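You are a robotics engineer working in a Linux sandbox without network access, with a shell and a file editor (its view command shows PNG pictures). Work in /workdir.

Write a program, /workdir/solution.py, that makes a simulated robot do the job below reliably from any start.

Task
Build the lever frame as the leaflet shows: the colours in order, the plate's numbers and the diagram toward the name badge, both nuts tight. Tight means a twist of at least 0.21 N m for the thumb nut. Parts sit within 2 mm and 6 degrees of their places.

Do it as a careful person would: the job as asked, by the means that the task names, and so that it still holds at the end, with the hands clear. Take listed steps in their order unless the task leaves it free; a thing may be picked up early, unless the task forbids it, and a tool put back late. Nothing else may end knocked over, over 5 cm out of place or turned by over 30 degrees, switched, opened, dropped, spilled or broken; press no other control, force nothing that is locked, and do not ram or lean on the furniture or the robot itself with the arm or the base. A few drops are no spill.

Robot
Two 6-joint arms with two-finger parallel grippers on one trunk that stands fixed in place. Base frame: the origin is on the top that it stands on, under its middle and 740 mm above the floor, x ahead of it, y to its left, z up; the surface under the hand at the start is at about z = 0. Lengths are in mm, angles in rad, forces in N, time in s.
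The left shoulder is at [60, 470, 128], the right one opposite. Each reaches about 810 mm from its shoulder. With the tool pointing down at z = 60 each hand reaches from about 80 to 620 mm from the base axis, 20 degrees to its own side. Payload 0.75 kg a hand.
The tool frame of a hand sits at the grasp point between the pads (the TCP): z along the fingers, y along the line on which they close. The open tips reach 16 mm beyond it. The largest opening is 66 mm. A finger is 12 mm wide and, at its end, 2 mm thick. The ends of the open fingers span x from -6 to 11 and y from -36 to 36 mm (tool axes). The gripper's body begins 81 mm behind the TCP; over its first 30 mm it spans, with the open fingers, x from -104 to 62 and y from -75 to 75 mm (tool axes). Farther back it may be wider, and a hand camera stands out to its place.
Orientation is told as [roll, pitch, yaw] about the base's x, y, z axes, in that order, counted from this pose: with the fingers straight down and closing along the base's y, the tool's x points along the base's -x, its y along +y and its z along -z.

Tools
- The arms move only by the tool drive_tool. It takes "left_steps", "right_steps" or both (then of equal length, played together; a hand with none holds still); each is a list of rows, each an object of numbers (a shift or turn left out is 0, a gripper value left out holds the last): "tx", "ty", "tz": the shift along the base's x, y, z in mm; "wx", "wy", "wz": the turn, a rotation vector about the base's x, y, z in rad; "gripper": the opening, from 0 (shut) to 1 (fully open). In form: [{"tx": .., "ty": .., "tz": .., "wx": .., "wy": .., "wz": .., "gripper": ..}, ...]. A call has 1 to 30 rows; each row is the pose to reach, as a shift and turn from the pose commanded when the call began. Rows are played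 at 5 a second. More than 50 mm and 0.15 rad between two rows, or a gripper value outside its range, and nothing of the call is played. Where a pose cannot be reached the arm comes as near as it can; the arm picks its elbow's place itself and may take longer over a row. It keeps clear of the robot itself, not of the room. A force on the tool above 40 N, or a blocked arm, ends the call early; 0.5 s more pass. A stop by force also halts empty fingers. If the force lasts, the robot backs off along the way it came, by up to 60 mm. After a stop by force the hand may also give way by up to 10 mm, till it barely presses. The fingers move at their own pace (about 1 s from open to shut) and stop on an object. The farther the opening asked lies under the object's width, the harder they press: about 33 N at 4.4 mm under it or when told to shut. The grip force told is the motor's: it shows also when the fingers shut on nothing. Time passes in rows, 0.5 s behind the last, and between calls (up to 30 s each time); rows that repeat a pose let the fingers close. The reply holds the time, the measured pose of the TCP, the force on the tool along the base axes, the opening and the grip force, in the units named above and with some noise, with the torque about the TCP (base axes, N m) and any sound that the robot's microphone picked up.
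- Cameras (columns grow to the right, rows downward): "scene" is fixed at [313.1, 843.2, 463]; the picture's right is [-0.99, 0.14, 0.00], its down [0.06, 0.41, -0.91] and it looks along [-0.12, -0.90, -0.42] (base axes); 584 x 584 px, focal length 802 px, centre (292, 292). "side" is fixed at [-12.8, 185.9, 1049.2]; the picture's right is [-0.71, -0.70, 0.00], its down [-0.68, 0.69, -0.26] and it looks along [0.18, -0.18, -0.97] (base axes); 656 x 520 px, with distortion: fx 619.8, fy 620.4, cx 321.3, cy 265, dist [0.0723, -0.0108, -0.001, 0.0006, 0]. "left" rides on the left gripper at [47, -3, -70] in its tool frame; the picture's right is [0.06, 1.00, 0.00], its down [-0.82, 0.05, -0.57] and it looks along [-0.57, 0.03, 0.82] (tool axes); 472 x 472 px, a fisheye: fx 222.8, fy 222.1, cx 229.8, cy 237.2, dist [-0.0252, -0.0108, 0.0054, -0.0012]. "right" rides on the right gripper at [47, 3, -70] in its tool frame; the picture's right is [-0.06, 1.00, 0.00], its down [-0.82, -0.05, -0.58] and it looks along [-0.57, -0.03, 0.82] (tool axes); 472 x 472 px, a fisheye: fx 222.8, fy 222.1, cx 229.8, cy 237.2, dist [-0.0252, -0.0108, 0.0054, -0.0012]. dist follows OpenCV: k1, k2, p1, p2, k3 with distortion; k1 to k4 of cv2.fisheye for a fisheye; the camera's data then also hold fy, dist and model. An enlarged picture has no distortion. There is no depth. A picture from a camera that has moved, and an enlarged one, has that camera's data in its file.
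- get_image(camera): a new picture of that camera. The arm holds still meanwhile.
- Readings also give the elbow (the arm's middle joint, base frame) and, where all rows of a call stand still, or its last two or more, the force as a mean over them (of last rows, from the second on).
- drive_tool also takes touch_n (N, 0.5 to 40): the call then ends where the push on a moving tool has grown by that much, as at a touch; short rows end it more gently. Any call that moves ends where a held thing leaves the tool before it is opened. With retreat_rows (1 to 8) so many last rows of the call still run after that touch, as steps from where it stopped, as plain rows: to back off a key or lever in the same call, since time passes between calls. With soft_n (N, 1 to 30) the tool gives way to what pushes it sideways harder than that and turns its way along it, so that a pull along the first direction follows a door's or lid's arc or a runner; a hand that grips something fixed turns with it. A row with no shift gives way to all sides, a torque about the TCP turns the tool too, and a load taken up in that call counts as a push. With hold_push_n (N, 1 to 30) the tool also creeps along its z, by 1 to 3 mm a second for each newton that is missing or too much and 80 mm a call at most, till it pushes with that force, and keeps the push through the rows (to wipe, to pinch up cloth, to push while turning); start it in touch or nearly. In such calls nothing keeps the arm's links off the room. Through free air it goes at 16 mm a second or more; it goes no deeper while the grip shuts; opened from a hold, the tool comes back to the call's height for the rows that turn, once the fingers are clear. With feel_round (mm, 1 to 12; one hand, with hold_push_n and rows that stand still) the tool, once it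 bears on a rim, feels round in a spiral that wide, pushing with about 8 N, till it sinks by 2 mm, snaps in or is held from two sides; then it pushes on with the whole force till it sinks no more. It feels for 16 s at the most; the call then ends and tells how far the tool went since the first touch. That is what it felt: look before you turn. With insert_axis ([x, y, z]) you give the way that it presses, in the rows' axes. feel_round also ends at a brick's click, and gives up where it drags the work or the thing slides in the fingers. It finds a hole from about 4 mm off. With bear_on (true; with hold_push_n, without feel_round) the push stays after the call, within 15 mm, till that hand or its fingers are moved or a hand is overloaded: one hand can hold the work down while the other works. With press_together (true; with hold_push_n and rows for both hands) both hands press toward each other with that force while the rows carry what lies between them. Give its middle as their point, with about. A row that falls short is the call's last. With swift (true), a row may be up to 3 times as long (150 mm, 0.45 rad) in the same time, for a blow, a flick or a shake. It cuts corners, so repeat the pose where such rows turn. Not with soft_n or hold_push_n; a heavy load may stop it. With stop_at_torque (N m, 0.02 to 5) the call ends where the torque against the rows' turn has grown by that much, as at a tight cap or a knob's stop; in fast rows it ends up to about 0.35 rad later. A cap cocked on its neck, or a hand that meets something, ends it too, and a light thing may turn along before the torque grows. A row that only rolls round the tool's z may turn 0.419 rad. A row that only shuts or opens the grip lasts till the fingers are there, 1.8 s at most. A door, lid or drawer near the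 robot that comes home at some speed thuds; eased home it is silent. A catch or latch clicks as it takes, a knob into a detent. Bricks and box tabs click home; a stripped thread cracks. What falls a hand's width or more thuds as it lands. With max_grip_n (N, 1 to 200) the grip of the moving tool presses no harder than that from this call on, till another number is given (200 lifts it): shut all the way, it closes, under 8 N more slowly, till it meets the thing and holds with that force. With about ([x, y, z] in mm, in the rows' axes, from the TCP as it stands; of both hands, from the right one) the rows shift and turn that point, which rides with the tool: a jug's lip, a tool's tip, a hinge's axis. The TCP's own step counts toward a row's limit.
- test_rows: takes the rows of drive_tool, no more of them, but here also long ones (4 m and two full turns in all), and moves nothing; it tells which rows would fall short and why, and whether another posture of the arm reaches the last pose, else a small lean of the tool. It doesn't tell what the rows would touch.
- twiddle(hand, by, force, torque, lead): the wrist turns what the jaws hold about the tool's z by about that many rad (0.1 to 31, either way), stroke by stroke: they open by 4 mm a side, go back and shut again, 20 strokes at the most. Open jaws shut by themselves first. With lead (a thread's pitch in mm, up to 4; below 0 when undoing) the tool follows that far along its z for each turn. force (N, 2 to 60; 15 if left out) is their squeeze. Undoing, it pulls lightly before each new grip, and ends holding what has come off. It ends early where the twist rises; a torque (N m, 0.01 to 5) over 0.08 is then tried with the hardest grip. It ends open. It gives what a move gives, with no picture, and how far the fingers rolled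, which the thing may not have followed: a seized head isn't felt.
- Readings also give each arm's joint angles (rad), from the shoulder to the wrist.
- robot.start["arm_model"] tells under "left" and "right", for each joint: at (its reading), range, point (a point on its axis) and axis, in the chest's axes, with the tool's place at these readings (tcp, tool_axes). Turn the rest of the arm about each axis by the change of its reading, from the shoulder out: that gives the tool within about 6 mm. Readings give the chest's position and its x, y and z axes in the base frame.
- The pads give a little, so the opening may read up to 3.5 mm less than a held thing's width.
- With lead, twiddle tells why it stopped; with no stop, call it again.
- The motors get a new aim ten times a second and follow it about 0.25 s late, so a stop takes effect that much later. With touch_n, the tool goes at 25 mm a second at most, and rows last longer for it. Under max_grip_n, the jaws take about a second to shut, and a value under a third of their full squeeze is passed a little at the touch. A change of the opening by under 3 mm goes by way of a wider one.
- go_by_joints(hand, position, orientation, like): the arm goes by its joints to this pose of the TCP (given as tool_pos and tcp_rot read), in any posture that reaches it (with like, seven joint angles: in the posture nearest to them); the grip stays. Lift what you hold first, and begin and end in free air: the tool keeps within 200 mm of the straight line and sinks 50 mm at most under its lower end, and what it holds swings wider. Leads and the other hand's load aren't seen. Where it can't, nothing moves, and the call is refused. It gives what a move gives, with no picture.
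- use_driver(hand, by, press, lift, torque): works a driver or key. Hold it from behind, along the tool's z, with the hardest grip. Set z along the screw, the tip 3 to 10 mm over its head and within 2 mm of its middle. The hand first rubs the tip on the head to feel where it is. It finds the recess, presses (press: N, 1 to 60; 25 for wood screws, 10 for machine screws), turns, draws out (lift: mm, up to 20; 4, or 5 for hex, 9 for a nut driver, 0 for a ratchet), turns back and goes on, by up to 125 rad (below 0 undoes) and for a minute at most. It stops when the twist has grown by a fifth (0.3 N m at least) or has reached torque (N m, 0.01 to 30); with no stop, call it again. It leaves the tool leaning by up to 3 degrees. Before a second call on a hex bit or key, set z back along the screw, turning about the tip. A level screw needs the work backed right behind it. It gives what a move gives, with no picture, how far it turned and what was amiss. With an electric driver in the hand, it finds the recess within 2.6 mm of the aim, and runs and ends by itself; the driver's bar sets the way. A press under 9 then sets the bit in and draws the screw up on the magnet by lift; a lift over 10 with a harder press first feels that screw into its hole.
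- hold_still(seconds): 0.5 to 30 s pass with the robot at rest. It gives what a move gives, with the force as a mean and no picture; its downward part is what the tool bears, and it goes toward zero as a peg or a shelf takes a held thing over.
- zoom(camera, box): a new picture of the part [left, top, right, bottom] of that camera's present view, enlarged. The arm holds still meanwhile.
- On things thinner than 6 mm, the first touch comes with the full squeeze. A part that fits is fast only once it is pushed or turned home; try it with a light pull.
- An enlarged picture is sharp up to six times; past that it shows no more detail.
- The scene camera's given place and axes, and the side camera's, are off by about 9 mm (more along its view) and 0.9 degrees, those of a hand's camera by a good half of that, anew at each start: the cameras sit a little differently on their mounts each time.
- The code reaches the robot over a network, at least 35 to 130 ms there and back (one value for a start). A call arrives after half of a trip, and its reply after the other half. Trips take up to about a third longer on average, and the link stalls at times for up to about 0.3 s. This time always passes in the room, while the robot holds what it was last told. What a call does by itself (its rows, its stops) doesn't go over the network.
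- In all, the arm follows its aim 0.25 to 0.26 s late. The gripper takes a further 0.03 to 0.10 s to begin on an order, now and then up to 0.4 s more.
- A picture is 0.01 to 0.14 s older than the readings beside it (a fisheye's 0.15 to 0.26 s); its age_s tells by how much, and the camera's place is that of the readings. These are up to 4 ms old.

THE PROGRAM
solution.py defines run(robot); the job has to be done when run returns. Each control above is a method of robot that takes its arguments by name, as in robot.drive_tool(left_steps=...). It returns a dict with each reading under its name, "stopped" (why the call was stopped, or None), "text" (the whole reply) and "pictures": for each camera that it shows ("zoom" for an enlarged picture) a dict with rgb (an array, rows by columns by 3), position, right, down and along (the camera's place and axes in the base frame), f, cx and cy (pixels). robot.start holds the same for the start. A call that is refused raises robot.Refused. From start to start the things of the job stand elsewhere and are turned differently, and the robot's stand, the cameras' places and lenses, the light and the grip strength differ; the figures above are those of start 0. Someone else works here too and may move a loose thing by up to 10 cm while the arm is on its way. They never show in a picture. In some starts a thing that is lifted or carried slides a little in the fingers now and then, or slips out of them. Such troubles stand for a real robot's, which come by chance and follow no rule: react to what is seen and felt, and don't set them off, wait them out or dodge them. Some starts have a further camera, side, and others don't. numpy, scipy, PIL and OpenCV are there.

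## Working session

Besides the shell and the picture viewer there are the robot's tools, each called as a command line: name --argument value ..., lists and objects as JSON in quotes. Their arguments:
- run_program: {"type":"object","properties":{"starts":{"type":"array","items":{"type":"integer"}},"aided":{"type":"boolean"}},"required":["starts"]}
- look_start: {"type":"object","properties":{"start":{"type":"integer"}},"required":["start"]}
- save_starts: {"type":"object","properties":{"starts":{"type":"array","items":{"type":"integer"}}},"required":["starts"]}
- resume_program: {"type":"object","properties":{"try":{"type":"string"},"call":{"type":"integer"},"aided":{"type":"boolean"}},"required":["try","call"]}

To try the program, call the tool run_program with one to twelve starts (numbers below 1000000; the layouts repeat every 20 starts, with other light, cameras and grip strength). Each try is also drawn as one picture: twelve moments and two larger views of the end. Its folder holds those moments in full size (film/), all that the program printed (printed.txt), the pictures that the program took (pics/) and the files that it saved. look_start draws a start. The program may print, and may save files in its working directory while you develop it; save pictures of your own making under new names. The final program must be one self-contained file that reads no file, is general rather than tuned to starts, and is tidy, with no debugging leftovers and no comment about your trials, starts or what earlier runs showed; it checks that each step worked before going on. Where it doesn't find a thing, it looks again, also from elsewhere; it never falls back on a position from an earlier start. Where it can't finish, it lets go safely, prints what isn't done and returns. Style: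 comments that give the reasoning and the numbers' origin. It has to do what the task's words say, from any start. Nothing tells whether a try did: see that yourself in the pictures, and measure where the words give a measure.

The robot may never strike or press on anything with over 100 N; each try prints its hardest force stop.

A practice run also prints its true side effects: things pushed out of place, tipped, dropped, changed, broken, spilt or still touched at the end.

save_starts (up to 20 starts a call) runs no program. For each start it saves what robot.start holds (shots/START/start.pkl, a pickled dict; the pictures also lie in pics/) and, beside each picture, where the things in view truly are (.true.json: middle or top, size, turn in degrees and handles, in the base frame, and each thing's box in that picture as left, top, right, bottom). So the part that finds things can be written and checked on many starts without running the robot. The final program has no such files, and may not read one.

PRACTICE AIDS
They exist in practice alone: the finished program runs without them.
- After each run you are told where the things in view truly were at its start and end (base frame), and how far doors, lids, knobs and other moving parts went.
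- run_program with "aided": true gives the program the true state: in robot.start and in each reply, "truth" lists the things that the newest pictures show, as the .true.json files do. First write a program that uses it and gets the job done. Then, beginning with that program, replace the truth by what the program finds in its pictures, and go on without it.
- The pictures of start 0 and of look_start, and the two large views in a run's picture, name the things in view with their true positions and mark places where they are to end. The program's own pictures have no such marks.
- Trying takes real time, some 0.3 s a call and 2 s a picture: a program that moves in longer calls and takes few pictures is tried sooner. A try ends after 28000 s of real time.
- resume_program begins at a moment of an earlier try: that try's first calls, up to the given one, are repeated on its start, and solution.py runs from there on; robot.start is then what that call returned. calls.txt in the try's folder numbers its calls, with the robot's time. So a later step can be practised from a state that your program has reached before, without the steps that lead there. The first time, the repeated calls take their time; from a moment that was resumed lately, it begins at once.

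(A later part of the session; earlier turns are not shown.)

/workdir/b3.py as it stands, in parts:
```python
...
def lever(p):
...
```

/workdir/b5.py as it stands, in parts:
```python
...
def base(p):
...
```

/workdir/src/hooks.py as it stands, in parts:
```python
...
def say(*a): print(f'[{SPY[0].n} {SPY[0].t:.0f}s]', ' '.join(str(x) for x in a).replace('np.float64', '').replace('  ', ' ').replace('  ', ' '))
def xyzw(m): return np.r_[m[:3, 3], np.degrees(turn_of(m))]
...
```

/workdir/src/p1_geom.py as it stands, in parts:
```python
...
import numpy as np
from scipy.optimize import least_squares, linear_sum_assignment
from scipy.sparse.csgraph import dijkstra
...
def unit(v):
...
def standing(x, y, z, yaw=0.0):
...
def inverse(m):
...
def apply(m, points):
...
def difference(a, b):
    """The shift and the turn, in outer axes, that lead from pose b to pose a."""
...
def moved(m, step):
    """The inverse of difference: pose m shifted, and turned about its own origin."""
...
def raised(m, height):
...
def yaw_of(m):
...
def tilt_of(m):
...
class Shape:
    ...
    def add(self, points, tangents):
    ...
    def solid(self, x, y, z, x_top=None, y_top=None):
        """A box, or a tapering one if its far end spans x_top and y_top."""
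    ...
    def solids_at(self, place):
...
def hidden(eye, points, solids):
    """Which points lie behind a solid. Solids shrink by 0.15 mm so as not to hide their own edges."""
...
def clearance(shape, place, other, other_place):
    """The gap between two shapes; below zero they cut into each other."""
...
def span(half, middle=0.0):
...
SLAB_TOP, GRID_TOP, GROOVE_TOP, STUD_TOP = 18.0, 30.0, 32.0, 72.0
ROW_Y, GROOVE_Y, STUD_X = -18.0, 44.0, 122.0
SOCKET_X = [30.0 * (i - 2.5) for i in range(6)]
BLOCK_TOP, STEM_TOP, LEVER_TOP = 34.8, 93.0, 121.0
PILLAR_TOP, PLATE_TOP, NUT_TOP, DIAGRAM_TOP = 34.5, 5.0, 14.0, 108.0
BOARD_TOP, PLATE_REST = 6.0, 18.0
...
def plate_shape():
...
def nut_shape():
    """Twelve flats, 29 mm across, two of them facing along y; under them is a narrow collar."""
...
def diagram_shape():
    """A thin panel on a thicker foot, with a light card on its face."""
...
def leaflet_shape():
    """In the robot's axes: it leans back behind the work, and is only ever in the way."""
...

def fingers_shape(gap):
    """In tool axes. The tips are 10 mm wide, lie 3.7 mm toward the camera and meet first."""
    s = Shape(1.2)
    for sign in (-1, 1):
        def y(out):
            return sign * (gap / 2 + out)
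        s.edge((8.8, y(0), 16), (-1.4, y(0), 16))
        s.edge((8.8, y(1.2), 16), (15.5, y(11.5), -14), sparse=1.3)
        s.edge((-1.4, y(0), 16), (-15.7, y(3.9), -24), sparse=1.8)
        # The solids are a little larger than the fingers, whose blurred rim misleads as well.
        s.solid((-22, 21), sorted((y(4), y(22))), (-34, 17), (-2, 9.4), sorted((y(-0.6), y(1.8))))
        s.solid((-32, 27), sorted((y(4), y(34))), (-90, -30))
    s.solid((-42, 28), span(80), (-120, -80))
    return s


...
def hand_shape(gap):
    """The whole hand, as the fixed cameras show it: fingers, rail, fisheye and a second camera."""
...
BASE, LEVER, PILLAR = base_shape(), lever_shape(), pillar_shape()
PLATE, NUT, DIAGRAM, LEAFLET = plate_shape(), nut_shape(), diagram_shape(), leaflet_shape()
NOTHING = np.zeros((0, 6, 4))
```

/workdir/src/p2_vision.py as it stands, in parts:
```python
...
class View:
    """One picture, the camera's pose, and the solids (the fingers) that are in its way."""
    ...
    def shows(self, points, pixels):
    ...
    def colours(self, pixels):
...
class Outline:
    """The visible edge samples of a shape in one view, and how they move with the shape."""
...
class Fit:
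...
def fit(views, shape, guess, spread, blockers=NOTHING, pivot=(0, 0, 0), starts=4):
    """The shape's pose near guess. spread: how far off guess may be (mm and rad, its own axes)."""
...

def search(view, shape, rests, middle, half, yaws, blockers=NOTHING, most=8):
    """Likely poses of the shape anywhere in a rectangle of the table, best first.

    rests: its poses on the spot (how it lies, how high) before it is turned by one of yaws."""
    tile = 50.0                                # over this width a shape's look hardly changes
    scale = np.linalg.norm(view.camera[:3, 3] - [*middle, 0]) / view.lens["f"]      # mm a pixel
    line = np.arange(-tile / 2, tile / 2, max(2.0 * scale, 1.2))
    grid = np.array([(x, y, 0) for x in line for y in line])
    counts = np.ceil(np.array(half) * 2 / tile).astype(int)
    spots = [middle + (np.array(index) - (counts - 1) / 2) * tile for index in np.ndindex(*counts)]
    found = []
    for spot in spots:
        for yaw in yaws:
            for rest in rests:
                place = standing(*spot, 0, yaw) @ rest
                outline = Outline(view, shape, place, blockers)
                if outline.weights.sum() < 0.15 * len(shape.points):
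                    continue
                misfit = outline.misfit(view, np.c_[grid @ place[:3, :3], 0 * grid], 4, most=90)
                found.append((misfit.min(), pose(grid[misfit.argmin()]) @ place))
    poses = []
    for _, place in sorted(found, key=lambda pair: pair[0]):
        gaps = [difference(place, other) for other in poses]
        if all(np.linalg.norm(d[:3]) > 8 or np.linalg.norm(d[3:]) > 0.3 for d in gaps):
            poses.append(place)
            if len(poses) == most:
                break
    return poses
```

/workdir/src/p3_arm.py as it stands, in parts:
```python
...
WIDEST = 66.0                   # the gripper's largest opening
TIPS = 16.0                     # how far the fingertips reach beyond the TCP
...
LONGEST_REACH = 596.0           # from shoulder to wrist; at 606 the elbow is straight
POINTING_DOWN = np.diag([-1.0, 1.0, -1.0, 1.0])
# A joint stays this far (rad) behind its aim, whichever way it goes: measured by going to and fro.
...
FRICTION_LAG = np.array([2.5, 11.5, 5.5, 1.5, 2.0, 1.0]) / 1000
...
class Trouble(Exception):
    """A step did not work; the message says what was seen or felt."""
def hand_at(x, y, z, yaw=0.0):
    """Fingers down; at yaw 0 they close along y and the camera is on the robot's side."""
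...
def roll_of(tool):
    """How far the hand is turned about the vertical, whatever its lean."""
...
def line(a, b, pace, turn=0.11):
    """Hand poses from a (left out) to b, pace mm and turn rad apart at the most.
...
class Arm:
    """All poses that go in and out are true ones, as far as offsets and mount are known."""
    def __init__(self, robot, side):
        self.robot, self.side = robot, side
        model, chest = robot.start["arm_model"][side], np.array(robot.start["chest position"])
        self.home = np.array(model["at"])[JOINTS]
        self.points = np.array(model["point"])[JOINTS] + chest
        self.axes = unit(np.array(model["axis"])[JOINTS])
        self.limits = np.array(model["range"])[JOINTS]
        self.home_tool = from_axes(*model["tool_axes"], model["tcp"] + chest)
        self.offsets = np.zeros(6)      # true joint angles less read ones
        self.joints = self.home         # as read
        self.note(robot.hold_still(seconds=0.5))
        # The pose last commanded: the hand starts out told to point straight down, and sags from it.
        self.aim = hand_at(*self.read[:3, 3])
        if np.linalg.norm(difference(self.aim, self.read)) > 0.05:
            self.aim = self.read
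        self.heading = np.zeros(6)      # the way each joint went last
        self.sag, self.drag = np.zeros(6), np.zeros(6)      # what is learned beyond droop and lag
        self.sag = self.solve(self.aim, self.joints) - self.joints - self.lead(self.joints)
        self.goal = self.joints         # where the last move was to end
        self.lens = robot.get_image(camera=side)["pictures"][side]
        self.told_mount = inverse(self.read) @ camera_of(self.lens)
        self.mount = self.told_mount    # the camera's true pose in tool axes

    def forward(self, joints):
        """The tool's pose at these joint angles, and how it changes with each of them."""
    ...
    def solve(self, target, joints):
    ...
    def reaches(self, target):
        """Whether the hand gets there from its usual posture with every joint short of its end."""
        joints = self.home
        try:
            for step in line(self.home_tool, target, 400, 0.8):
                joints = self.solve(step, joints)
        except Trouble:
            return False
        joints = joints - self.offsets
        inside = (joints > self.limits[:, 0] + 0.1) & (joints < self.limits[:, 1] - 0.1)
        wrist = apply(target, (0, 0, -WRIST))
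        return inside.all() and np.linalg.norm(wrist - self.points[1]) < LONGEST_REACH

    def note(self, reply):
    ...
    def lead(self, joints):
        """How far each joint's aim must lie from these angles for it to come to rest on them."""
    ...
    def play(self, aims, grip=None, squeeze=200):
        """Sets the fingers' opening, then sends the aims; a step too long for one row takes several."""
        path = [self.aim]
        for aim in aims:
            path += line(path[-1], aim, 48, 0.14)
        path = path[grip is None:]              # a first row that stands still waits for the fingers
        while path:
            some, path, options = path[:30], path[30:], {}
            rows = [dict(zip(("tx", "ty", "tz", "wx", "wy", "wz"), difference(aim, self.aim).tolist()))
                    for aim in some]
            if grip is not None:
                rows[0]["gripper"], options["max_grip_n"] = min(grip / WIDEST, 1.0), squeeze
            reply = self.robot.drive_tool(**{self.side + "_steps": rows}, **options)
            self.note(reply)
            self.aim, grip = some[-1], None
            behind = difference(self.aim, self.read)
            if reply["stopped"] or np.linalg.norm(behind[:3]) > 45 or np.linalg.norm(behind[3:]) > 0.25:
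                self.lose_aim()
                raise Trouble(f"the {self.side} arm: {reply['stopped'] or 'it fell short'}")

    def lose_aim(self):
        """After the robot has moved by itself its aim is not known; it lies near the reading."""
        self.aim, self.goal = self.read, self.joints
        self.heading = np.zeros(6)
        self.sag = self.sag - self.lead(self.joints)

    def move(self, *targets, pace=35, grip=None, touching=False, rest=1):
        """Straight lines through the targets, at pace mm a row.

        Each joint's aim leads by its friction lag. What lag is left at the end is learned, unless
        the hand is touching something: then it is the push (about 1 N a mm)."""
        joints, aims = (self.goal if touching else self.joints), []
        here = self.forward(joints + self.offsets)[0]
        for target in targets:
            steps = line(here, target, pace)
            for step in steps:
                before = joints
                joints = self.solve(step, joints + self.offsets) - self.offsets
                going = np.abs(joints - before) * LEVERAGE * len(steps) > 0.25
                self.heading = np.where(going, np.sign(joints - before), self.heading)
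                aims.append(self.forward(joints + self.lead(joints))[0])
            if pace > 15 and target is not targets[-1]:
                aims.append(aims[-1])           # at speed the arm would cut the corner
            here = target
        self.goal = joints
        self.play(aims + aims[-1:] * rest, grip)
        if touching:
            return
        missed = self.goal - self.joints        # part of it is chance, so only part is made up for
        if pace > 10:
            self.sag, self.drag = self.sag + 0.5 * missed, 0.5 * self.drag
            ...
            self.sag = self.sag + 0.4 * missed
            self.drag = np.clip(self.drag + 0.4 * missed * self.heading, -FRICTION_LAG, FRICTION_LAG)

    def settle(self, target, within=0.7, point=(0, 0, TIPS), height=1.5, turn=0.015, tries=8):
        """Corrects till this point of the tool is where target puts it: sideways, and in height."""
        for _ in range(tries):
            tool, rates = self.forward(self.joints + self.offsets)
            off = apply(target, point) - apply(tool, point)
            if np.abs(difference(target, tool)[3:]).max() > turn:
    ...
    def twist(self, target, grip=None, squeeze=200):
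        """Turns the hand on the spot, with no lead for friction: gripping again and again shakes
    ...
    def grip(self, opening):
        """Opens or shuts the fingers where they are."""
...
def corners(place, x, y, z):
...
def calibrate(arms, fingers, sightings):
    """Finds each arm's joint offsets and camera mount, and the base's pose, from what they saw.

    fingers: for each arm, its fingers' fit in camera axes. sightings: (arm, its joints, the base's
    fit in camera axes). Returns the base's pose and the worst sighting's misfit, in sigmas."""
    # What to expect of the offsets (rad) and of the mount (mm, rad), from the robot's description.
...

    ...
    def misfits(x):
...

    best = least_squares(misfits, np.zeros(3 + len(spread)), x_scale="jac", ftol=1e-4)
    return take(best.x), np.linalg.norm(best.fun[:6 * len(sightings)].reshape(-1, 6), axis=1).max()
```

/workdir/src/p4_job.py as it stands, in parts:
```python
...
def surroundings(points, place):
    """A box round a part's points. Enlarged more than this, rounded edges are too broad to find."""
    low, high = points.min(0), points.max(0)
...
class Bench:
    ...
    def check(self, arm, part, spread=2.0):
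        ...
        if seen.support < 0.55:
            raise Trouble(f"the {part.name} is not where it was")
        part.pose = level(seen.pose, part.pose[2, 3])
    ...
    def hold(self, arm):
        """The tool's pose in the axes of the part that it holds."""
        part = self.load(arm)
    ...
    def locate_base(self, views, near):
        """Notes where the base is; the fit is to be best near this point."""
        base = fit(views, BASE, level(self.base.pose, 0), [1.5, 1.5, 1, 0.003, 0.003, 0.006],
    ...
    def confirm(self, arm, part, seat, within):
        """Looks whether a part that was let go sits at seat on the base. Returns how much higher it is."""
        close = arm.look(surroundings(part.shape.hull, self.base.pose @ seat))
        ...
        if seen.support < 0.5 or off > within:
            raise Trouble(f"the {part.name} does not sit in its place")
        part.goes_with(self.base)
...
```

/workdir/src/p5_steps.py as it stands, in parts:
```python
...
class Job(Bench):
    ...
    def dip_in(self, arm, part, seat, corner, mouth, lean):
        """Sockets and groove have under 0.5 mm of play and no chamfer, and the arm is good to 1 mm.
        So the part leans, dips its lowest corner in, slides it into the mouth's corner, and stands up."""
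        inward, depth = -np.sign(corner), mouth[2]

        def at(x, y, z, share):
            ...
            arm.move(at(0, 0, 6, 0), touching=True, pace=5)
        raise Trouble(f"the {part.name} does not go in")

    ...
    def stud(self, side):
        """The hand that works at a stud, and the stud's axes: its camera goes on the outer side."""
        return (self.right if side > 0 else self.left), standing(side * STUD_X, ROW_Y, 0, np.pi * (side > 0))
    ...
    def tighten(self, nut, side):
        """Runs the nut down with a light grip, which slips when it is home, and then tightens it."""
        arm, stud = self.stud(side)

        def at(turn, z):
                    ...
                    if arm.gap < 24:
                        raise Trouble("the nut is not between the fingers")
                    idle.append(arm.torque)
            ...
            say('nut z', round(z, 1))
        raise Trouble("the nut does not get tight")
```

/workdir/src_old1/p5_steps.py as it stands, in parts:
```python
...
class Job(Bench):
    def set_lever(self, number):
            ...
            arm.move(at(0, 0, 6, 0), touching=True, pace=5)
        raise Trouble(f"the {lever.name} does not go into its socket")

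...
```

```bash
cd /workdir && mkdir -p src_old2 && cp src/*.py src_old2/ && rm src/p4_job.py src/p5_steps.py && cat > src/p4_bench.py <<'E'

# ----------------------------------------------------------------------------------------------
# The bench: where the things are, and the ways between them
# ----------------------------------------------------------------------------------------------

QUARTER = np.pi / 2


class Part:
    def __init__(self, name, shape, place):
        self.name, self.shape = name, shape
        self.carrier, self.local = None, place  # the hand or base it goes with, and its pose there

    @property
    def pose(self):
        return self.carrier.pose @ self.local if self.carrier else self.local

    @pose.setter
    def pose(self, place):
        self.local = inverse(self.carrier.pose) @ place if self.carrier else place

    def goes_with(self, carrier):
        place, self.carrier = self.pose, carrier
        self.pose = place


def heights(shape, place):
    return apply(place, shape.hull)[:, 2]


class Bench:
    def __init__(self, robot):
        self.robot = robot
        self.arms = self.left, self.right = Arm(robot, "left"), Arm(robot, "right")
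        self.known = []                         # the parts that have been seen, and not missed since

    def other(self, arm):
        return self.right if arm is self.left else self.left

    def load(self, arm):
        return next((part for part in self.known if part.carrier is arm), None)

    def blockers(self, but=None):
        solids = [part.shape.solids_at(part.pose) for part in self.known if part is not but]
        return np.concatenate([NOTHING] + solids)

    def room(self, arm, tool, gap, but=None):
        """How far the hand at this pose, and what it holds, stay from everything else."""
        hand, load = hand_shape(round(gap)), self.load(arm)
        bodies = [(hand, tool)] + ([(load.shape, tool @ load.local)] if load else [])
        others = [(part.shape, part.pose) for part in self.known if part not in (load, but)]
        others += [(LEAFLET, np.eye(4)), (COLUMN, np.eye(4))]
        others += [(hand_shape(WIDEST), self.other(arm).read)]
        gaps = [clearance(*body, *other) for body in bodies for other in others]
        # Only the fingers may go down among the boards' pegs and rims, which are 14 mm high.
        gaps.append(heights(hand, tool)[hand.hull[:, 2] < -40].min() - 14)
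        return min(gaps + [heights(*body).min() for body in bodies[1:]])

    def in_the_clear(self, arm, tool, gap):
        """This pose, raised if need be till the hand and its load are out from among the levers."""
        above = (raised(tool, height) for height in range(0, 150, 10))
        return next((place for place in above if self.room(arm, place, gap) > 7), tool)

    def travel(self, arm, target, grip=None):
        """Takes the hand there by the shortest way that keeps 15 mm off all things."""
        start, gap = arm.pose, max(arm.gap, grip or 0)
        ends = [(end[:3, 3], self.room(arm, end, gap)) for end in (start, target)]

        @functools.cache
        def passes(i, j):
            poses, k = line(spots[i], spots[j], 5, 0.04), 0
            while k < len(poses):
                # Near its ends the way cannot be freer than they are.
                need = min(15, *(room - 3 + 0.1 * np.linalg.norm(poses[k][:3, 3] - end)
                                 for end, room in ends))
                spare = self.room(arm, poses[k], gap) - need
                if spare < 0:
                    return False
                k += 1 + int(spare / 10)
            return True

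        # Ways lead over things, or along the free strip between the work and the robot.
        aside = 130 if arm is self.left else -130
        spots = [start, target]
        for end in (start, target):
            rises = [0] + [z - end[2, 3] for z in range(80, 290, 34) if z > end[2, 3] + 10]
            spots += [pose((x, y, z)) @ end for x, y in ((0, 0), (-80, 0), (-80, aside), (0, aside))
                      for z in rises if (x or y or z) and (not x or end[0, 3] + x > 140)]
        places = np.array([spot[:3, 3] for spot in spots])
        costs = np.linalg.norm(places[:, None] - places, axis=2) + 60      # corners take time too
        reaches = functools.cache(lambda i: i < 2 or arm.reaches(spots[i]))
        while True:
            before = dijkstra(costs, indices=0, return_predecessors=True)[1]
            if before[1] < 0:
                raise Trouble(f"the {arm.side} hand finds no free way")
            way = [1]
            while way[0]:
                way.insert(0, before[way[0]])
            for i, j in zip(way, way[1:]):
                if not reaches(j):
                    costs[:, j] = np.inf
                    break
                if not passes(i, j):
                    costs[i, j] = np.inf
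                    break
            else:
                return arm.move(*[spots[i] for i in way[1:]], grip=grip, rest=2)

    def park(self, arm):
        """High over the board on its own side, the hand is out of the other one's way."""
        place = hand_at(290, 310 if arm is self.left else -310, 225)
        if np.linalg.norm(difference(place, arm.pose)[:3]) > 40:
            self.travel(arm, place)

    def back_off(self, arm):
        """Straight up is the way out of every socket and stud, and over whatever has fallen."""
        here = arm.pose
        for rise in np.arange(205 - here[2, 3], 10, -20):
            if arm.reaches(raised(here, rise)):
                return arm.move(raised(here, rise), pace=10)
E
cat > src/p5_watch.py <<'E'

# ----------------------------------------------------------------------------------------------
# Finding the parts, and keeping an eye on them
# ----------------------------------------------------------------------------------------------

PAD_X = 3.7                     # the middle of the fingertips, in tool axes
ROUND_SHAPES = (PILLAR, NUT)
# The leaflet's levers 1 to 6, and their paint's red, green and blue as a share of the table's.
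PAINTS = {"yellow": (0.91, 0.76, 0.24), "red": (0.80, 0.28, 0.24), "blue": (0.36, 0.43, 0.59),
          "black": (0.31, 0.30, 0.31), "brown": (0.56, 0.39, 0.29), "white": (1.12, 1.15, 1.21)}
# How a part that has toppled lies on the table.
TOPPLED = {LEVER: [pose((-17 * s, 0, 8.9), (0, s * QUARTER, 0)) for s in (1, -1)]
           + [pose((0, 17 * s, 21.8), (s * QUARTER, 0, 0)) for s in (1, -1)],
           PILLAR: [pose((-17, 0, 8.95), (0, QUARTER, 0))]}
# Where a hand looks from: mm from the middle of what it looks at, and its yaw. The fingers hide a
# third of the view, and another third each time.
LOOKOUTS = [(25, 0, 0), (-30, 0, 0), (0, 45, -1.1), (0, -45, 1.1), (75, 0, 0)]


def level(place, z):
    return standing(place[0, 3], place[1, 3], z, yaw_of(place))


def at_rest(seen, z):
    """A pose as seen, less the picture's errors if that leaves it upright, or at height z as well."""
    if tilt_of(seen) > 0.07:
        return seen
    return level(seen, z if abs(seen[2, 3] - z) < 3 else seen[2, 3])


def surroundings(points, place, margin=8):
    """A box round a part's points. Enlarged more than this, rounded edges are too broad to find."""
    low, high = points.min(0), points.max(0)
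    x, y = ((min(low[i], -16) - margin, max(high[i], 16) + margin) for i in (0, 1))
    return corners(place, x, y, (low[2], high[2]))


def doubt(shape, sideways, height, tilt):
    """The spread for a fit. Its ends being off tells a shape's yaw; a pillar shows no yaw at all."""
    yaw = {PILLAR: 0.001, NUT: 0.12}.get(shape, 0.4 * sideways / np.abs(shape.hull[:, :2]).max())
    return np.array([sideways, sideways, height, tilt, tilt, yaw])


def paint_of(view, place, blockers):
    """The name of a lever's colour, from its block. The view's lighter part is mostly the table."""
    spots = [(x, y, BLOCK_TOP) for x in (-5, 0, 5) for y in (-18, -13, 10, 14, 18)]
    spots += [(x, y, z) for x in span(9) for y in (-15, -5, 5, 15) for z in (16, 22, 28)]
    spots += [(x, y, z) for x in span(4) for y in span(21.9) for z in (16, 22, 28)]
    spots = apply(place, spots)
    solids = np.concatenate([LEVER.solids_at(place), blockers, view.blockers])
    pixels = view.pixels(spots)
    pixels = pixels[view.shows(spots, pixels) & ~hidden(view.camera[:3, 3], spots, solids)]
    if len(pixels) < 4:
        return None
    light = view.image.sum(2)
    low, high = np.percentile(light, (70, 92))
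    white = np.median(view.image[(light > low) & (light < high)], 0)
    paint = np.median(view.colours(pixels), 0).clip(0) / white
    return min(PAINTS, key=lambda name: np.linalg.norm(np.log((paint + 0.06) / np.add(PAINTS[name], 0.06))))


class Watch(Bench):
    def __init__(self, robot):
        super().__init__(robot)
        # Till a part is seen, its pose only says where to begin looking: the base is in front of
        # the robot, the levers' board on the left and the fittings' board on the right.
        left, right = (standing(x, y, BOARD_TOP, -QUARTER) for x, y in ((265, 320), (225, -285)))
        self.base = Part("base", BASE, standing(280, 45, 0, -QUARTER))
        self.levers = [Part(f"{paint} lever", LEVER, left) for paint in PAINTS]
        self.pillars = [Part("pillar", PILLAR, right) for _ in range(2)]
        self.nuts = [Part("nut", NUT, right) for _ in range(2)]
        self.plate, self.diagram = Part("plate", PLATE, right), Part("diagram", DIAGRAM, right)

    def look(self, arm, points=None):
        view, other = arm.look(points), self.other(arm)
        hand = hand_shape(round(other.gap)).solids_at(other.pose)
        view.blockers = np.concatenate([view.blockers, hand])
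        return view

    def base_in(self, view):
        """The base's best fit in a view from above, wherever it stands within 110 mm."""
        yaws = yaw_of(self.base.pose) + np.radians(np.arange(-30, 31, 5))
        rests = [standing(0, 0, z) for z in (-12, 12)]      # an arm not yet calibrated errs as much
        guesses = search(view, BASE, rests, self.base.pose[:2, 3], 110, yaws, most=4)
        fits = [fit([view], BASE, guess, [6, 6, 12, 0.06, 0.06, 0.03], starts=2) for guess in guesses]
        return max(fits, key=lambda seen: seen.count, default=Fit(self.base.pose))

    def survey(self):
        """Calibrates both arms on the base, which each of them looks at from four sides or more."""
        fingers, sightings = [], []
        for arm in self.arms:
            self.park(arm)
            shape = fingers_shape(arm.gap)
            shape.solids = NOTHING
            view = View(arm.look().lens, arm.told_mount)
            seen = fit([view], shape, np.eye(4), [5, 4, 7, 0.008, 0.008, 0.008])
            seen.pose = inverse(arm.told_mount) @ seen.pose
            arm.mount = inverse(seen.pose)
            fingers.append(seen)
        for arm, side in zip(self.arms, (1, -1)):
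            own = []
            for x, y, z, yaw in ((300, 130, 210, 0), (270, 70, 150, -1.57), (290, 0, 150, 0),
                                 (220, 40, 180, 0.79), (240, 90, 200, -0.6), (310, 30, 200, 0.4)):
                if len(own) < 4:
                    arm.move(hand_at(x, 20 + side * y, z, side * yaw), rest=2)
                    view = arm.look()
                    seen = self.base_in(view)
                    seen.pose = inverse(view.camera) @ seen.pose
                    own += [(arm, arm.joints, seen)] * (seen.support > 0.7)
            self.park(arm)
            if len(own) < 3:
                raise Trouble(f"the {arm.side} hand does not see the base")
            sightings += own
        self.base.pose, misfits = calibrate(self.arms, fingers, sightings)
        say('survey', np.round(misfits.max(), 1), [round(float(f.support), 2) for f in fingers + [s[2] for s in sightings]], np.round(xyzw(self.base.pose), 1))
        if misfits.max() > 6:                   # a false sighting; true ones stay within 3 sigmas
            del sightings[misfits.argmax()]
            self.base.pose, misfits = calibrate(self.arms, fingers, sightings)
        if misfits.max() > 6:
            raise Trouble("the views of the base disagree")
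        self.known.append(self.base)

    def lookouts(self, middle):
        """Takes an empty hand to one place after another over this spot, and then all over the
        table, and yields it and the middle of what it sees. At 205 mm it passes over everything."""
        elsewhere = [np.array([x, y]) for x in (170, 350) for y in range(-400, 401, 160)]
        elsewhere.sort(key=lambda spot: np.linalg.norm(spot - middle))
        tours = [(middle, lookout) for lookout in LOOKOUTS] + [(spot, LOOKOUTS[0]) for spot in elsewhere]
        for spot, (x, y, yaw) in tours:
            tool = hand_at(max(spot[0] + x, 190), spot[1] + y, 205, yaw)
            for arm in self.arms[::1 if spot[1] > 0 else -1]:
                if not self.load(arm) and arm.reaches(tool):
                    self.park(self.other(arm))
                    if self.room(arm, tool, WIDEST) > 10:
                        self.travel(arm, tool, WIDEST)
                        yield arm, spot
                        break

    def vacant(self, shape, place):
        """Whether a shape could be there, or would take up the room of a known part."""
        core = apply(place, (shape.hull + shape.hull.mean(0)) / 2)
        solids = self.blockers()
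        return (solids[..., :3] @ core.T + solids[..., 3:] < 0).all(1).any(0).mean() < 0.1

    def spot(self, arm, view, middle, parts, fallen):
        """Poses of things shaped like these parts, best first: guessed in the whole view, and
        borne out by an enlarged one."""
        shape, blockers = parts[0].shape, self.blockers()
        z = PLATE_REST if shape is PLATE else BOARD_TOP
        if fallen:                              # on the table or a board, the base, or the plate
            floors = (3, 20, 58) if shape in ROUND_SHAPES else (3, 20)
            rests = [raised(rest, z) for rest in [np.eye(4)] + TOPPLED.get(shape, []) for z in floors]
            yaws, spread = np.arange(0, 360, 10), doubt(shape, 3, 4, 0.08)
        else:
            rests, spread = [standing(0, 0, z)], doubt(shape, 3, 3, 0.005)
            yaws = np.arange(-130, -49, 10 if shape is LEVER else 5)
        if shape is NUT or shape is PILLAR and not fallen:
            yaws = [0, 10, 20]
        guesses = search(view, shape, rests, middle, 175, np.radians(yaws), blockers,
                         10 + 2 * len(parts), lambda place: self.vacant(shape, place))
        fits = [fit([view], shape, guess, spread, blockers, starts=2) for guess in guesses]
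        tried, proved = [], []
        for seen in sorted(fits, key=lambda seen: -seen.evidence):
            if (seen.support > 0.45 and len(tried) < len(parts) + (5 if fallen else 2)
                    and all(apart(seen.pose, other, shape) for other in tried)):
                tried.append(seen.pose)
                close = self.look(arm, surroundings(shape.hull, seen.pose))
                first = seen
                seen = fit([close], shape, seen.pose, spread * [0.6, 0.6, 1, 1, 1, 1], blockers)
                if shape not in ROUND_SHAPES:   # front and back differ in a few edges only
                    turned = fit([close], shape, seen.pose @ standing(0, 0, 0, np.pi), spread, blockers)
                    say('     turned', round(turned.support, 2))
                    if turned.support > seen.support + (0 if fallen else 0.08):
                        seen = turned
                say('   spot', parts[0].name.split()[-1], int(fallen), round(first.support, 2), round(first.count), '->', round(seen.support, 2), round(seen.count), np.round(xyzw(seen.pose)))
                proved.append(seen)
        proved.sort(key=lambda seen: -seen.support)
        return [at_rest(seen.pose, z) for seen in proved if seen.support > 0.62]

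    def find(self, parts):
        """Looks for parts that lie near each other, till all are found."""
        missing = [part for part in parts if part not in self.known]
        if not missing:
            return
        for k, (arm, middle) in enumerate(self.lookouts(missing[0].pose[:2, 3])):
            view = self.look(arm)
            # The big shapes go first, since they hide others; at first only upright ones count.
            for fallen in (False, True)[:k + 1]:
                for shape in (DIAGRAM, PLATE, LEVER, PILLAR, NUT):
                    alike = [part for part in missing if part.shape is shape]
                    places = self.spot(arm, view, middle, alike, fallen) if alike else []
                    for place in places:
                        others = [shape.solids_at(p) for p in places if apart(p, place, shape, 20)]
                        paint = shape is LEVER and paint_of(view, place, np.concatenate([self.blockers()] + others))
                        part = next((p for p in alike if p in missing and
                                     (shape is not LEVER or p.name == f"{paint} lever")), None)
                        if part and self.vacant(shape, place):
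                            say('FOUND', part.name, np.round(xyzw(place), 1))
                            part.carrier, part.pose = None, place
                            missing.remove(part)
                            self.known.append(part)
            if not missing:
                return
        raise Trouble("not found: " + ", ".join(part.name for part in missing))

    def find_base(self):
        for arm, _ in self.lookouts(self.base.pose[:2, 3]):
            seen = self.base_in(self.look(arm))
            say('BASE', round(seen.support, 2), np.round(xyzw(seen.pose), 1))
            if seen.support > 0.6:
                self.base.pose = level(seen.pose, 0)
                return self.known.append(self.base)
        raise Trouble("not found: base")

    def miss(self, part, why):
        self.known.remove(part)
        raise Trouble(f"the {part.name} {why}")

    def refit(self, views, part, guess, spread, pivot=(0, 0, 0)):
        """A part's fit near guess, or five times as far off if it fits clearly better there."""
        blockers = self.blockers(part)
        seen = fit(views, part.shape, guess, spread, blockers, pivot)
        if seen.support < 0.88:
            farther = fit(views, part.shape, guess, 5 * np.array(spread), blockers, pivot)
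            if farther.support > seen.support + 0.08:
                say('   wide', round(seen.support, 2), round(farther.support, 2))
                return farther
        return seen

    def glance(self, arm, part):
        """A close look at a part that nothing holds. Notes where it is, and returns the fit."""
        close = self.look(arm, surroundings(part.shape.hull, part.pose))
        spread = doubt(part.shape, 2, *((0.7, 0.003) if tilt_of(part.pose) < 0.01 else (2, 0.02)))
        seen = self.refit([close], part, part.pose, spread)
        say('check', part.name, round(seen.support, 2), np.round(xyzw(inverse(part.pose) @ seen.pose), 1))
        if seen.support > 0.55:
            part.pose = at_rest(seen.pose, part.pose[2, 3])
        return seen

    def locate_base(self, views, near):
        """Notes where the base is; the fit is to be best near this point."""
        pivot = apply(inverse(self.base.pose), near) * [1, 1, 0]
        seen = self.refit(views, self.base, level(self.base.pose, 0),
                          [1.5, 1.5, 1, 0.003, 0.003, 0.006], pivot)
        say('   base', round(seen.support, 2), np.round(xyzw(inverse(self.base.pose) @ seen.pose), 1))
        if seen.support < 0.45:
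            self.miss(self.base, "is not where it was")
        self.base.pose = seen.pose

    def sight(self, arm, mark=None, eye=None):
        """Notes how the held part sits in the fingers, and where the base is if mark is a point of it.

        eye: the hand that looks, if it is the other one."""
        part, eye = self.load(arm), eye or arm
        # The part can slide on the pads and swing about the line between them, but hardly otherwise.
        across = np.abs(part.local[1, :3]) > 0.7
        spread = np.r_[np.where(across, 0.4, 1.0), np.where(across, 0.03, 0.007)]
        if part.shape in ROUND_SHAPES:
            spread[5] = doubt(part.shape, 1, 1, 1)[5]
        pads = apply(inverse(part.local), (PAD_X, 0, TIPS - 3))
        hull = part.shape.hull
        for margin in (8, 35):
            points = surroundings(hull[hull[:, 2] < 40] if eye is arm else hull, part.pose, margin)
            if mark is not None:
                points = np.vstack([points, corners(self.base.pose @ pose(mark), *[span(8)] * 3)])
            close = self.look(eye, points)
            seen = self.refit([close], part, part.pose, spread * (1 + (eye is not arm)), pads)
            say('sight', part.name, round(seen.support, 2), np.round(xyzw(inverse(part.pose) @ seen.pose), 1), arm.gap)
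            if seen.support > 0.5:
                part.pose = seen.pose
                if mark is not None:
                    self.locate_base([close, self.look(eye)], part.pose[:3, 3])
                return
        raise Trouble(f"the {part.name} is not seen in the fingers")

    def height(self, part, place=None):
        """How high the highest point of a part's foot is on the base."""
        foot = part.shape.hull * [1, 1, 0]
        return apply(inverse(self.base.pose) @ (part.pose if place is None else place), foot)[:, 2].max()

    def confirm(self, eye, part, seat, within):
        """Looks whether a part that was let go sits at seat on the base. Returns how much higher it is."""
        close = self.look(eye, surroundings(part.shape.hull, self.base.pose @ seat))
        self.locate_base([close, self.look(eye)], part.pose[:3, 3])
        place, spread = self.base.pose @ seat, doubt(part.shape, 0.5, 2, 0)
        spread[3:5] = np.minimum(1 / np.abs(part.shape.hull[:, 1::-1]).max(0), 0.02)
        seen = self.refit([close], part, place, spread)
        off = apply(inverse(place), seen.pose[:3, 3])
        say('CONFIRM', part.name, round(seen.support, 2), np.round(xyzw(inverse(place) @ seen.pose), 1), round(self.height(part, seen.pose) - seat[2, 3], 1))
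        if seen.support < 0.5:
            self.miss(part, "is not seen in its place")
        if self.height(part, seen.pose) > seat[2, 3] + within or np.linalg.norm(off[:2]) > 3:
            part.pose = seen.pose
            raise Trouble(f"the {part.name} does not sit in its place")
        part.carrier, part.local = self.base, seat
        return off[2]
E
cat > src/p6_handle.py <<'E'

# ----------------------------------------------------------------------------------------------
# Taking a part, however it has come to lie, and getting over mishaps
# ----------------------------------------------------------------------------------------------

TWELVE = np.arange(12) * np.pi / 6
# The hold for fitting a shape: the tool's pose in its axes, and its width between the fingers.
HOLDS = {
    LEVER: (hand_at(0, PAD_X - 2, 97, QUARTER), 6),
    PILLAR: (hand_at(PAD_X, 0, PILLAR_TOP + 3), 18),
    # Off its middle, so that the camera comes down beyond the last lever.
    PLATE: (hand_at(55, 0, TIPS - 2, np.pi), 50),
    NUT: (hand_at(PAD_X, 0, TIPS + 2.5), 29),
    # It hangs from its middle; the hand leans, or the wrist would not reach as far as the groove.
    DIAGRAM: (pose((15, 0, DIAGRAM_TOP - 4), (0, 0.5, 0)) @ hand_at(0, 0, 0, np.pi), 5)}
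# Where else the fingertips can take a shape: a point of it, and each yaw with the width there.
PINCHES = {
    LEVER: ((0, -2, 55), [(0, 11), (QUARTER, 6), (np.pi, 11), (-QUARTER, 6)]),
    PILLAR: ((0, 0, 22), [(yaw, 18) for yaw in TWELVE]),
    PLATE: ((0, 0, 3), [(0, 50), (np.pi, 50)]),
    NUT: ((0, 0, 9), [(yaw, 29) for yaw in TWELVE]),
    DIAGRAM: ((0, 0, DIAGRAM_TOP - 15), [(0, 5), (np.pi, 5)])}
# Spots on the bare strip of table between the robot and the work.
SPARE_SPOTS = [(165, 15), (150, -50), (150, 80), (135, 150), (135, -100)]


def holds(shape):
    tool, width = HOLDS[shape]
    return [(standing(0, 0, 0, yaw) @ tool, width) for yaw in (TWELVE if shape in ROUND_SHAPES else [0])]


def pinches(shape, leans):
    """Makeshift holds, with the hand leaning either way and the tips 5 mm beyond the point."""
    point, sides = PINCHES[shape]
    return [(standing(*point, yaw) @ pose(turn=(0, way * lean, 0)) @ hand_at(PAD_X, 0, TIPS - 5), width)
            for yaw, width in sides for lean in leans for way in (1, -1)]


def grasps_by_rank(shape):
    """First the holds for fitting. Then those that can stand the part on the table: at 0.8 rad the
    hand leans as much on taking a lying part as on standing it up. Last, those that only move it."""
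    return holds(shape), pinches(shape, (0.1, 0.35, 0.8)), pinches(shape, (1.25, QUARTER))


class Handling(Watch):
    def worth(self, arm, tool, gap, part):
        """How handy this pose of the hand is; -inf if it leans too far or has no room."""
        if tool[2, 2] > -0.55 or abs(tool[2, 1]) > 0.4:
            return -np.inf
        room = self.room(arm, tool, gap, part)
        return min(room, 12) - 3 * abs(roll_of(tool)) - 8 * tool[2, 2] if room > -3 else -np.inf

    def choose(self, arm, part, place, grasps):
        """The handiest of these grasps of a part at place, with its width and the fingers' opening."""
        floor = heights(part.shape, place).min()
        for spare in (22, 10):                  # between two levers there is room for 10 mm only
            options = []
            for grasp, width in grasps:
                tool, opening = place @ grasp, min(width + spare, WIDEST)
                if floor < PLATE_REST - 6:      # on a flat surface, the tips stay just above it
                    tool = raised(tool, max(0, floor + 1 - apply(tool, (PAD_X, 0, TIPS))[2]))
                options.append((self.worth(arm, tool, opening, part), tool, width, opening))
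            for worth, tool, width, opening in sorted(options, key=lambda option: -option[0]):
                if worth > -np.inf and arm.reaches(tool) and arm.reaches(raised(tool, 50)):
                    return inverse(place) @ tool, width, opening
        return None

    def pick(self, arm, part, grasp, width, opening):
        self.park(self.other(arm))
        over = heights(part.shape, part.pose).max() - apply(part.pose @ grasp, (0, 0, TIPS))[2]
        self.travel(arm, self.in_the_clear(arm, raised(part.pose @ grasp, over + 18), opening), opening)
        if self.glance(arm, part).support <= 0.55:
            self.miss(part, "is not where it was")
        tool = part.pose @ grasp
        arm.move(pose((0, 0, arm.pose[2, 3] - tool[2, 3])) @ tool, raised(tool, over), tool, pace=12)
        arm.settle(tool, 0.9)
        arm.grip(0)
        say('gap', arm.gap, np.round(xyzw(inverse(tool) @ arm.pose), 1))
        if not width - 3.5 < arm.gap < width + 2:           # the pads give by up to 3.5 mm
            self.miss(part, f"is {width} mm wide, but the fingers closed to {arm.gap:.0f} mm")
        part.goes_with(arm)
        # The fingers draw the part into their middle.
        part.local[1, 3] -= apply(part.local, apply(grasp, (0, 0, TIPS)))[1]
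        here = arm.pose
        arm.move(raised(here, 16), pace=6, rest=0)          # gently off its peg or out of its rim
        arm.move(self.in_the_clear(arm, raised(here, 32), arm.gap), pace=20)

    def hold(self, arm):
        """The tool's pose in the axes of the part that it holds."""
        part = self.load(arm)
        grasp = inverse(part.local)
        if part.shape in ROUND_SHAPES:          # however a round part is turned, the hand is not
            grasp = standing(0, 0, 0, -roll_of(grasp)) @ grasp
        return grasp

    def let_go(self, arm, wider, rise):
        self.load(arm).goes_with(None)
        arm.grip(min(arm.gap + wider, WIDEST))
        if rise:
            arm.move(raised(arm.pose, rise), pace=12)

    def spare_place(self, arm, taker):
        """Where to put the held part so that taker gets a better hold of it; upright if it can be."""
        part = self.load(arm)
        fitting, standing_up, _ = grasps_by_rank(part.shape)
        rests = [(np.eye(4), fitting)] + [(rest, standing_up) for rest in TOPPLED.get(part.shape, [])]
        grasp, options = inverse(part.local), []
        for rest, wanted in rests:
            if part.shape is PILLAR and rest is not rests[0][0]:    # it lies on any of its sides
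                rest = min((rest @ standing(0, 0, 0, yaw) for yaw in TWELVE), key=lambda m: (m @ grasp)[2, 2])
            for spot in SPARE_SPOTS:
                places = [standing(*spot, 0, yaw) @ rest for yaw in TWELVE]
                options = [(self.worth(arm, raised(place @ grasp, 8), arm.gap + 16, None), place)
                           for place in places]
                for worth, place in sorted(options, key=lambda option: -option[0]):
                    if worth > 4 and arm.reaches(place @ grasp):
                        part.carrier, local = None, part.local
                        choice = self.choose(taker, part, place, wanted)
                        part.carrier, part.local = arm, local
                        if choice:
                            return place
        raise Trouble(f"there is no room to put the {part.name} down")

    def set_down(self, arm, taker):
        part = self.load(arm)
        self.park(self.other(arm))
        place = self.spare_place(arm, taker)

        def at(z):
            return raised(place, z) @ inverse(part.local)

        self.travel(arm, at(35))
        self.sight(arm)
        arm.move(at(5), pace=12)
        arm.settle(at(5), 2, tries=2)
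        arm.move(at(-1.5), touching=True, pace=2)
        top = heights(part.shape, place).max() - apply(arm.pose, (0, 0, TIPS))[2]
        self.let_go(arm, 16, top + 25)
        part.pose = pose((*(part.pose - place)[:2, 3], 0)) @ place

    def fetch(self, arm, part):
        """Gets the part into this hand, in the hold for fitting it. If it lies out of the hand's
        reach, as the left stud's parts do, or has toppled, it goes by way of the table."""
        for _ in range(4):
            if part.carrier is arm:
                off = difference(self.hold(arm), HOLDS[part.shape][0])
                if np.linalg.norm(off[:3]) < 20 and np.linalg.norm(off[3:]) < 0.2:
                    return
            if part.carrier in self.arms:
                self.set_down(part.carrier, arm)
            self.find([part])
            for hand, grasps in ((hand, grasps) for grasps in grasps_by_rank(part.shape)
                                 for hand in (arm, self.other(arm))):
                self.park(self.other(hand)) if False else None
                choice = self.choose(hand, part, part.pose, grasps)
                if choice:
                    self.pick(hand, part, *choice)
                    break
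            else:
                self.miss(part, "lies where no hand can get at it")
        raise Trouble(f"the {arm.side} hand gets no good hold of the {part.name}")

    def recover(self, part):
        """After a mishap with this part: frees the hands, and looks at what may have moved."""
        for arm in self.arms:
            arm.note(self.robot.hold_still(seconds=0.5))
            load = self.load(arm)
            if load and arm.gap < 1.5:
                load.goes_with(None)
                self.known.remove(load)
            if not self.load(arm) and arm.gap < WIDEST - 10:
                arm.grip(arm.gap + 10)
            self.back_off(arm)
        if self.base not in self.known:
            self.find_base()
        if part.carrier in self.arms:
            return
        # What fell may have knocked its neighbours over.
        near = [other for other in self.known if other.carrier is None and other is not self.base
                and np.linalg.norm((other.pose - part.pose)[:2, 3]) < 130]
        arm, _ = next(self.lookouts(part.pose[:2, 3]))
        gone = [other for other in near if 0 < self.glance(arm, other).support <= 0.4]
        self.known = [other for other in self.known if other not in gone]
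        self.find([part] + [other for other in gone if other is not part])
E
cat > src/p7_steps.py <<'E'

# ----------------------------------------------------------------------------------------------
# The leaflet's steps
# ----------------------------------------------------------------------------------------------

PLATE_Z = SLAB_TOP + PILLAR_TOP
NUT_Z = PLATE_Z + PLATE_TOP
THREAD_START = 65.0             # a nut slides this far down its stud before the thread takes it
LEDGE = 57.5                    # under its thread the stud is thicker, and a hole can catch there
STROKE = np.pi / 6              # either way; any farther and the fingers meet the end lever
TIGHT = 0.31                    # N m: half as much again as asked, and short of the fingers' slip


class Job(Handling):
    def dip_in(self, arm, eye, part, seat, corner, mouth, lean, way):
        """Sockets and groove have under 0.5 mm of play and no chamfer, and the arm is good to 1 mm.
        So the part leans, dips its lowest corner in, slides it into the mouth's corner, and stands up.

        way: the corner's places, in mm inward of and above the mouth's corner, and the lean's share."""
        inward, mark = -np.sign(corner), apply(seat, mouth)

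        def at(x, y, z, share):
            dipped = pose(np.add(mouth, [x * inward[0], y * inward[1], z]), share * np.radians(lean))
            return self.base.pose @ seat @ dipped @ pose(np.negative(corner)) @ self.hold(arm)

        self.travel(arm, at(*way[0]))
        if eye is not arm:
            self.travel(eye, self.base.pose @ pose((-60, -85, 225), (0.7, 0, 0)) @ hand_at(0, 0, 0, QUARTER), WIDEST)
            self.sight(arm, mark, eye)
        for _ in range(4):
            arm.move(at(2, 2, 9, 1), pace=10)
            self.sight(arm, mark, eye)
            arm.move(at(2, 2, 3, 1), pace=5)
            arm.settle(at(2, 2, 3, 1), 0.8, apply(part.local, corner), turn=0.015 if eye is arm else 0.008)
            arm.move(*[at(*place) for place in way[1:]], at(-0.5, -0.5, -mouth[2] - 0.5, 0),
                     touching=True, pace=1.5)
            self.sight(arm, mark, eye)
            say('SEAT', part.name, np.round(xyzw(inverse(self.base.pose @ seat) @ part.pose), 1))
            if self.height(part) < SLAB_TOP + 6:            # on the rim it would be 12 mm up
                self.let_go(arm, 9, 50)
                return self.confirm(eye, part, seat, 4)
            arm.move(at(0, 0, 6, 0), touching=True, pace=5)
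        raise Trouble(f"the {part.name} does not go in")

    def set_lever(self, lever, x):
        self.fetch(self.left, lever)
        way = [(12, 0, 24, 0.5), (2, 2, -2.5, 1), (-2, -2, -5, 1), (-1.5, -1.5, -9, 0.5)]
        self.dip_in(self.left, self.left, lever, standing(x, ROW_Y, SLAB_TOP), (-9, -22, 0),
                    (-9.3, -22.3, GRID_TOP - SLAB_TOP), (3, -4.5, 0), way)

    def set_diagram(self, diagram):
        """The hand that holds the diagram sees it edge-on, so the other one watches from the front.
        It swings in the fingers if its foot drags, so it goes to one wall after the other."""
        self.fetch(self.right, diagram)
        way = [(2, 0, 24, 0.5), (3, 2, -2.5, 1), (3, -2, -4, 1), (2, -0.3, -5, 1), (-2, -0.3, -6, 1),
               (-2, -0.5, -9, 0.9)]
        self.dip_in(self.right, self.left, diagram, standing(0, GROOVE_Y, SLAB_TOP), (80, 6, 0),
                    (80.4, 6.4, GROOVE_TOP - SLAB_TOP), (-6, 3, 0), way)

    def over(self, arm, axis):
        """A function that gives the hand's pose for the held part at a height on this axis of the base."""
        return lambda z, x=0, y=0: self.base.pose @ axis @ pose((x, y, z)) @ self.hold(arm)

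    def slip_on(self, arm, axis, top, mark, lookout):
        """Lines the held part's holes up over what ends at height top, and slips it on by 8 mm.

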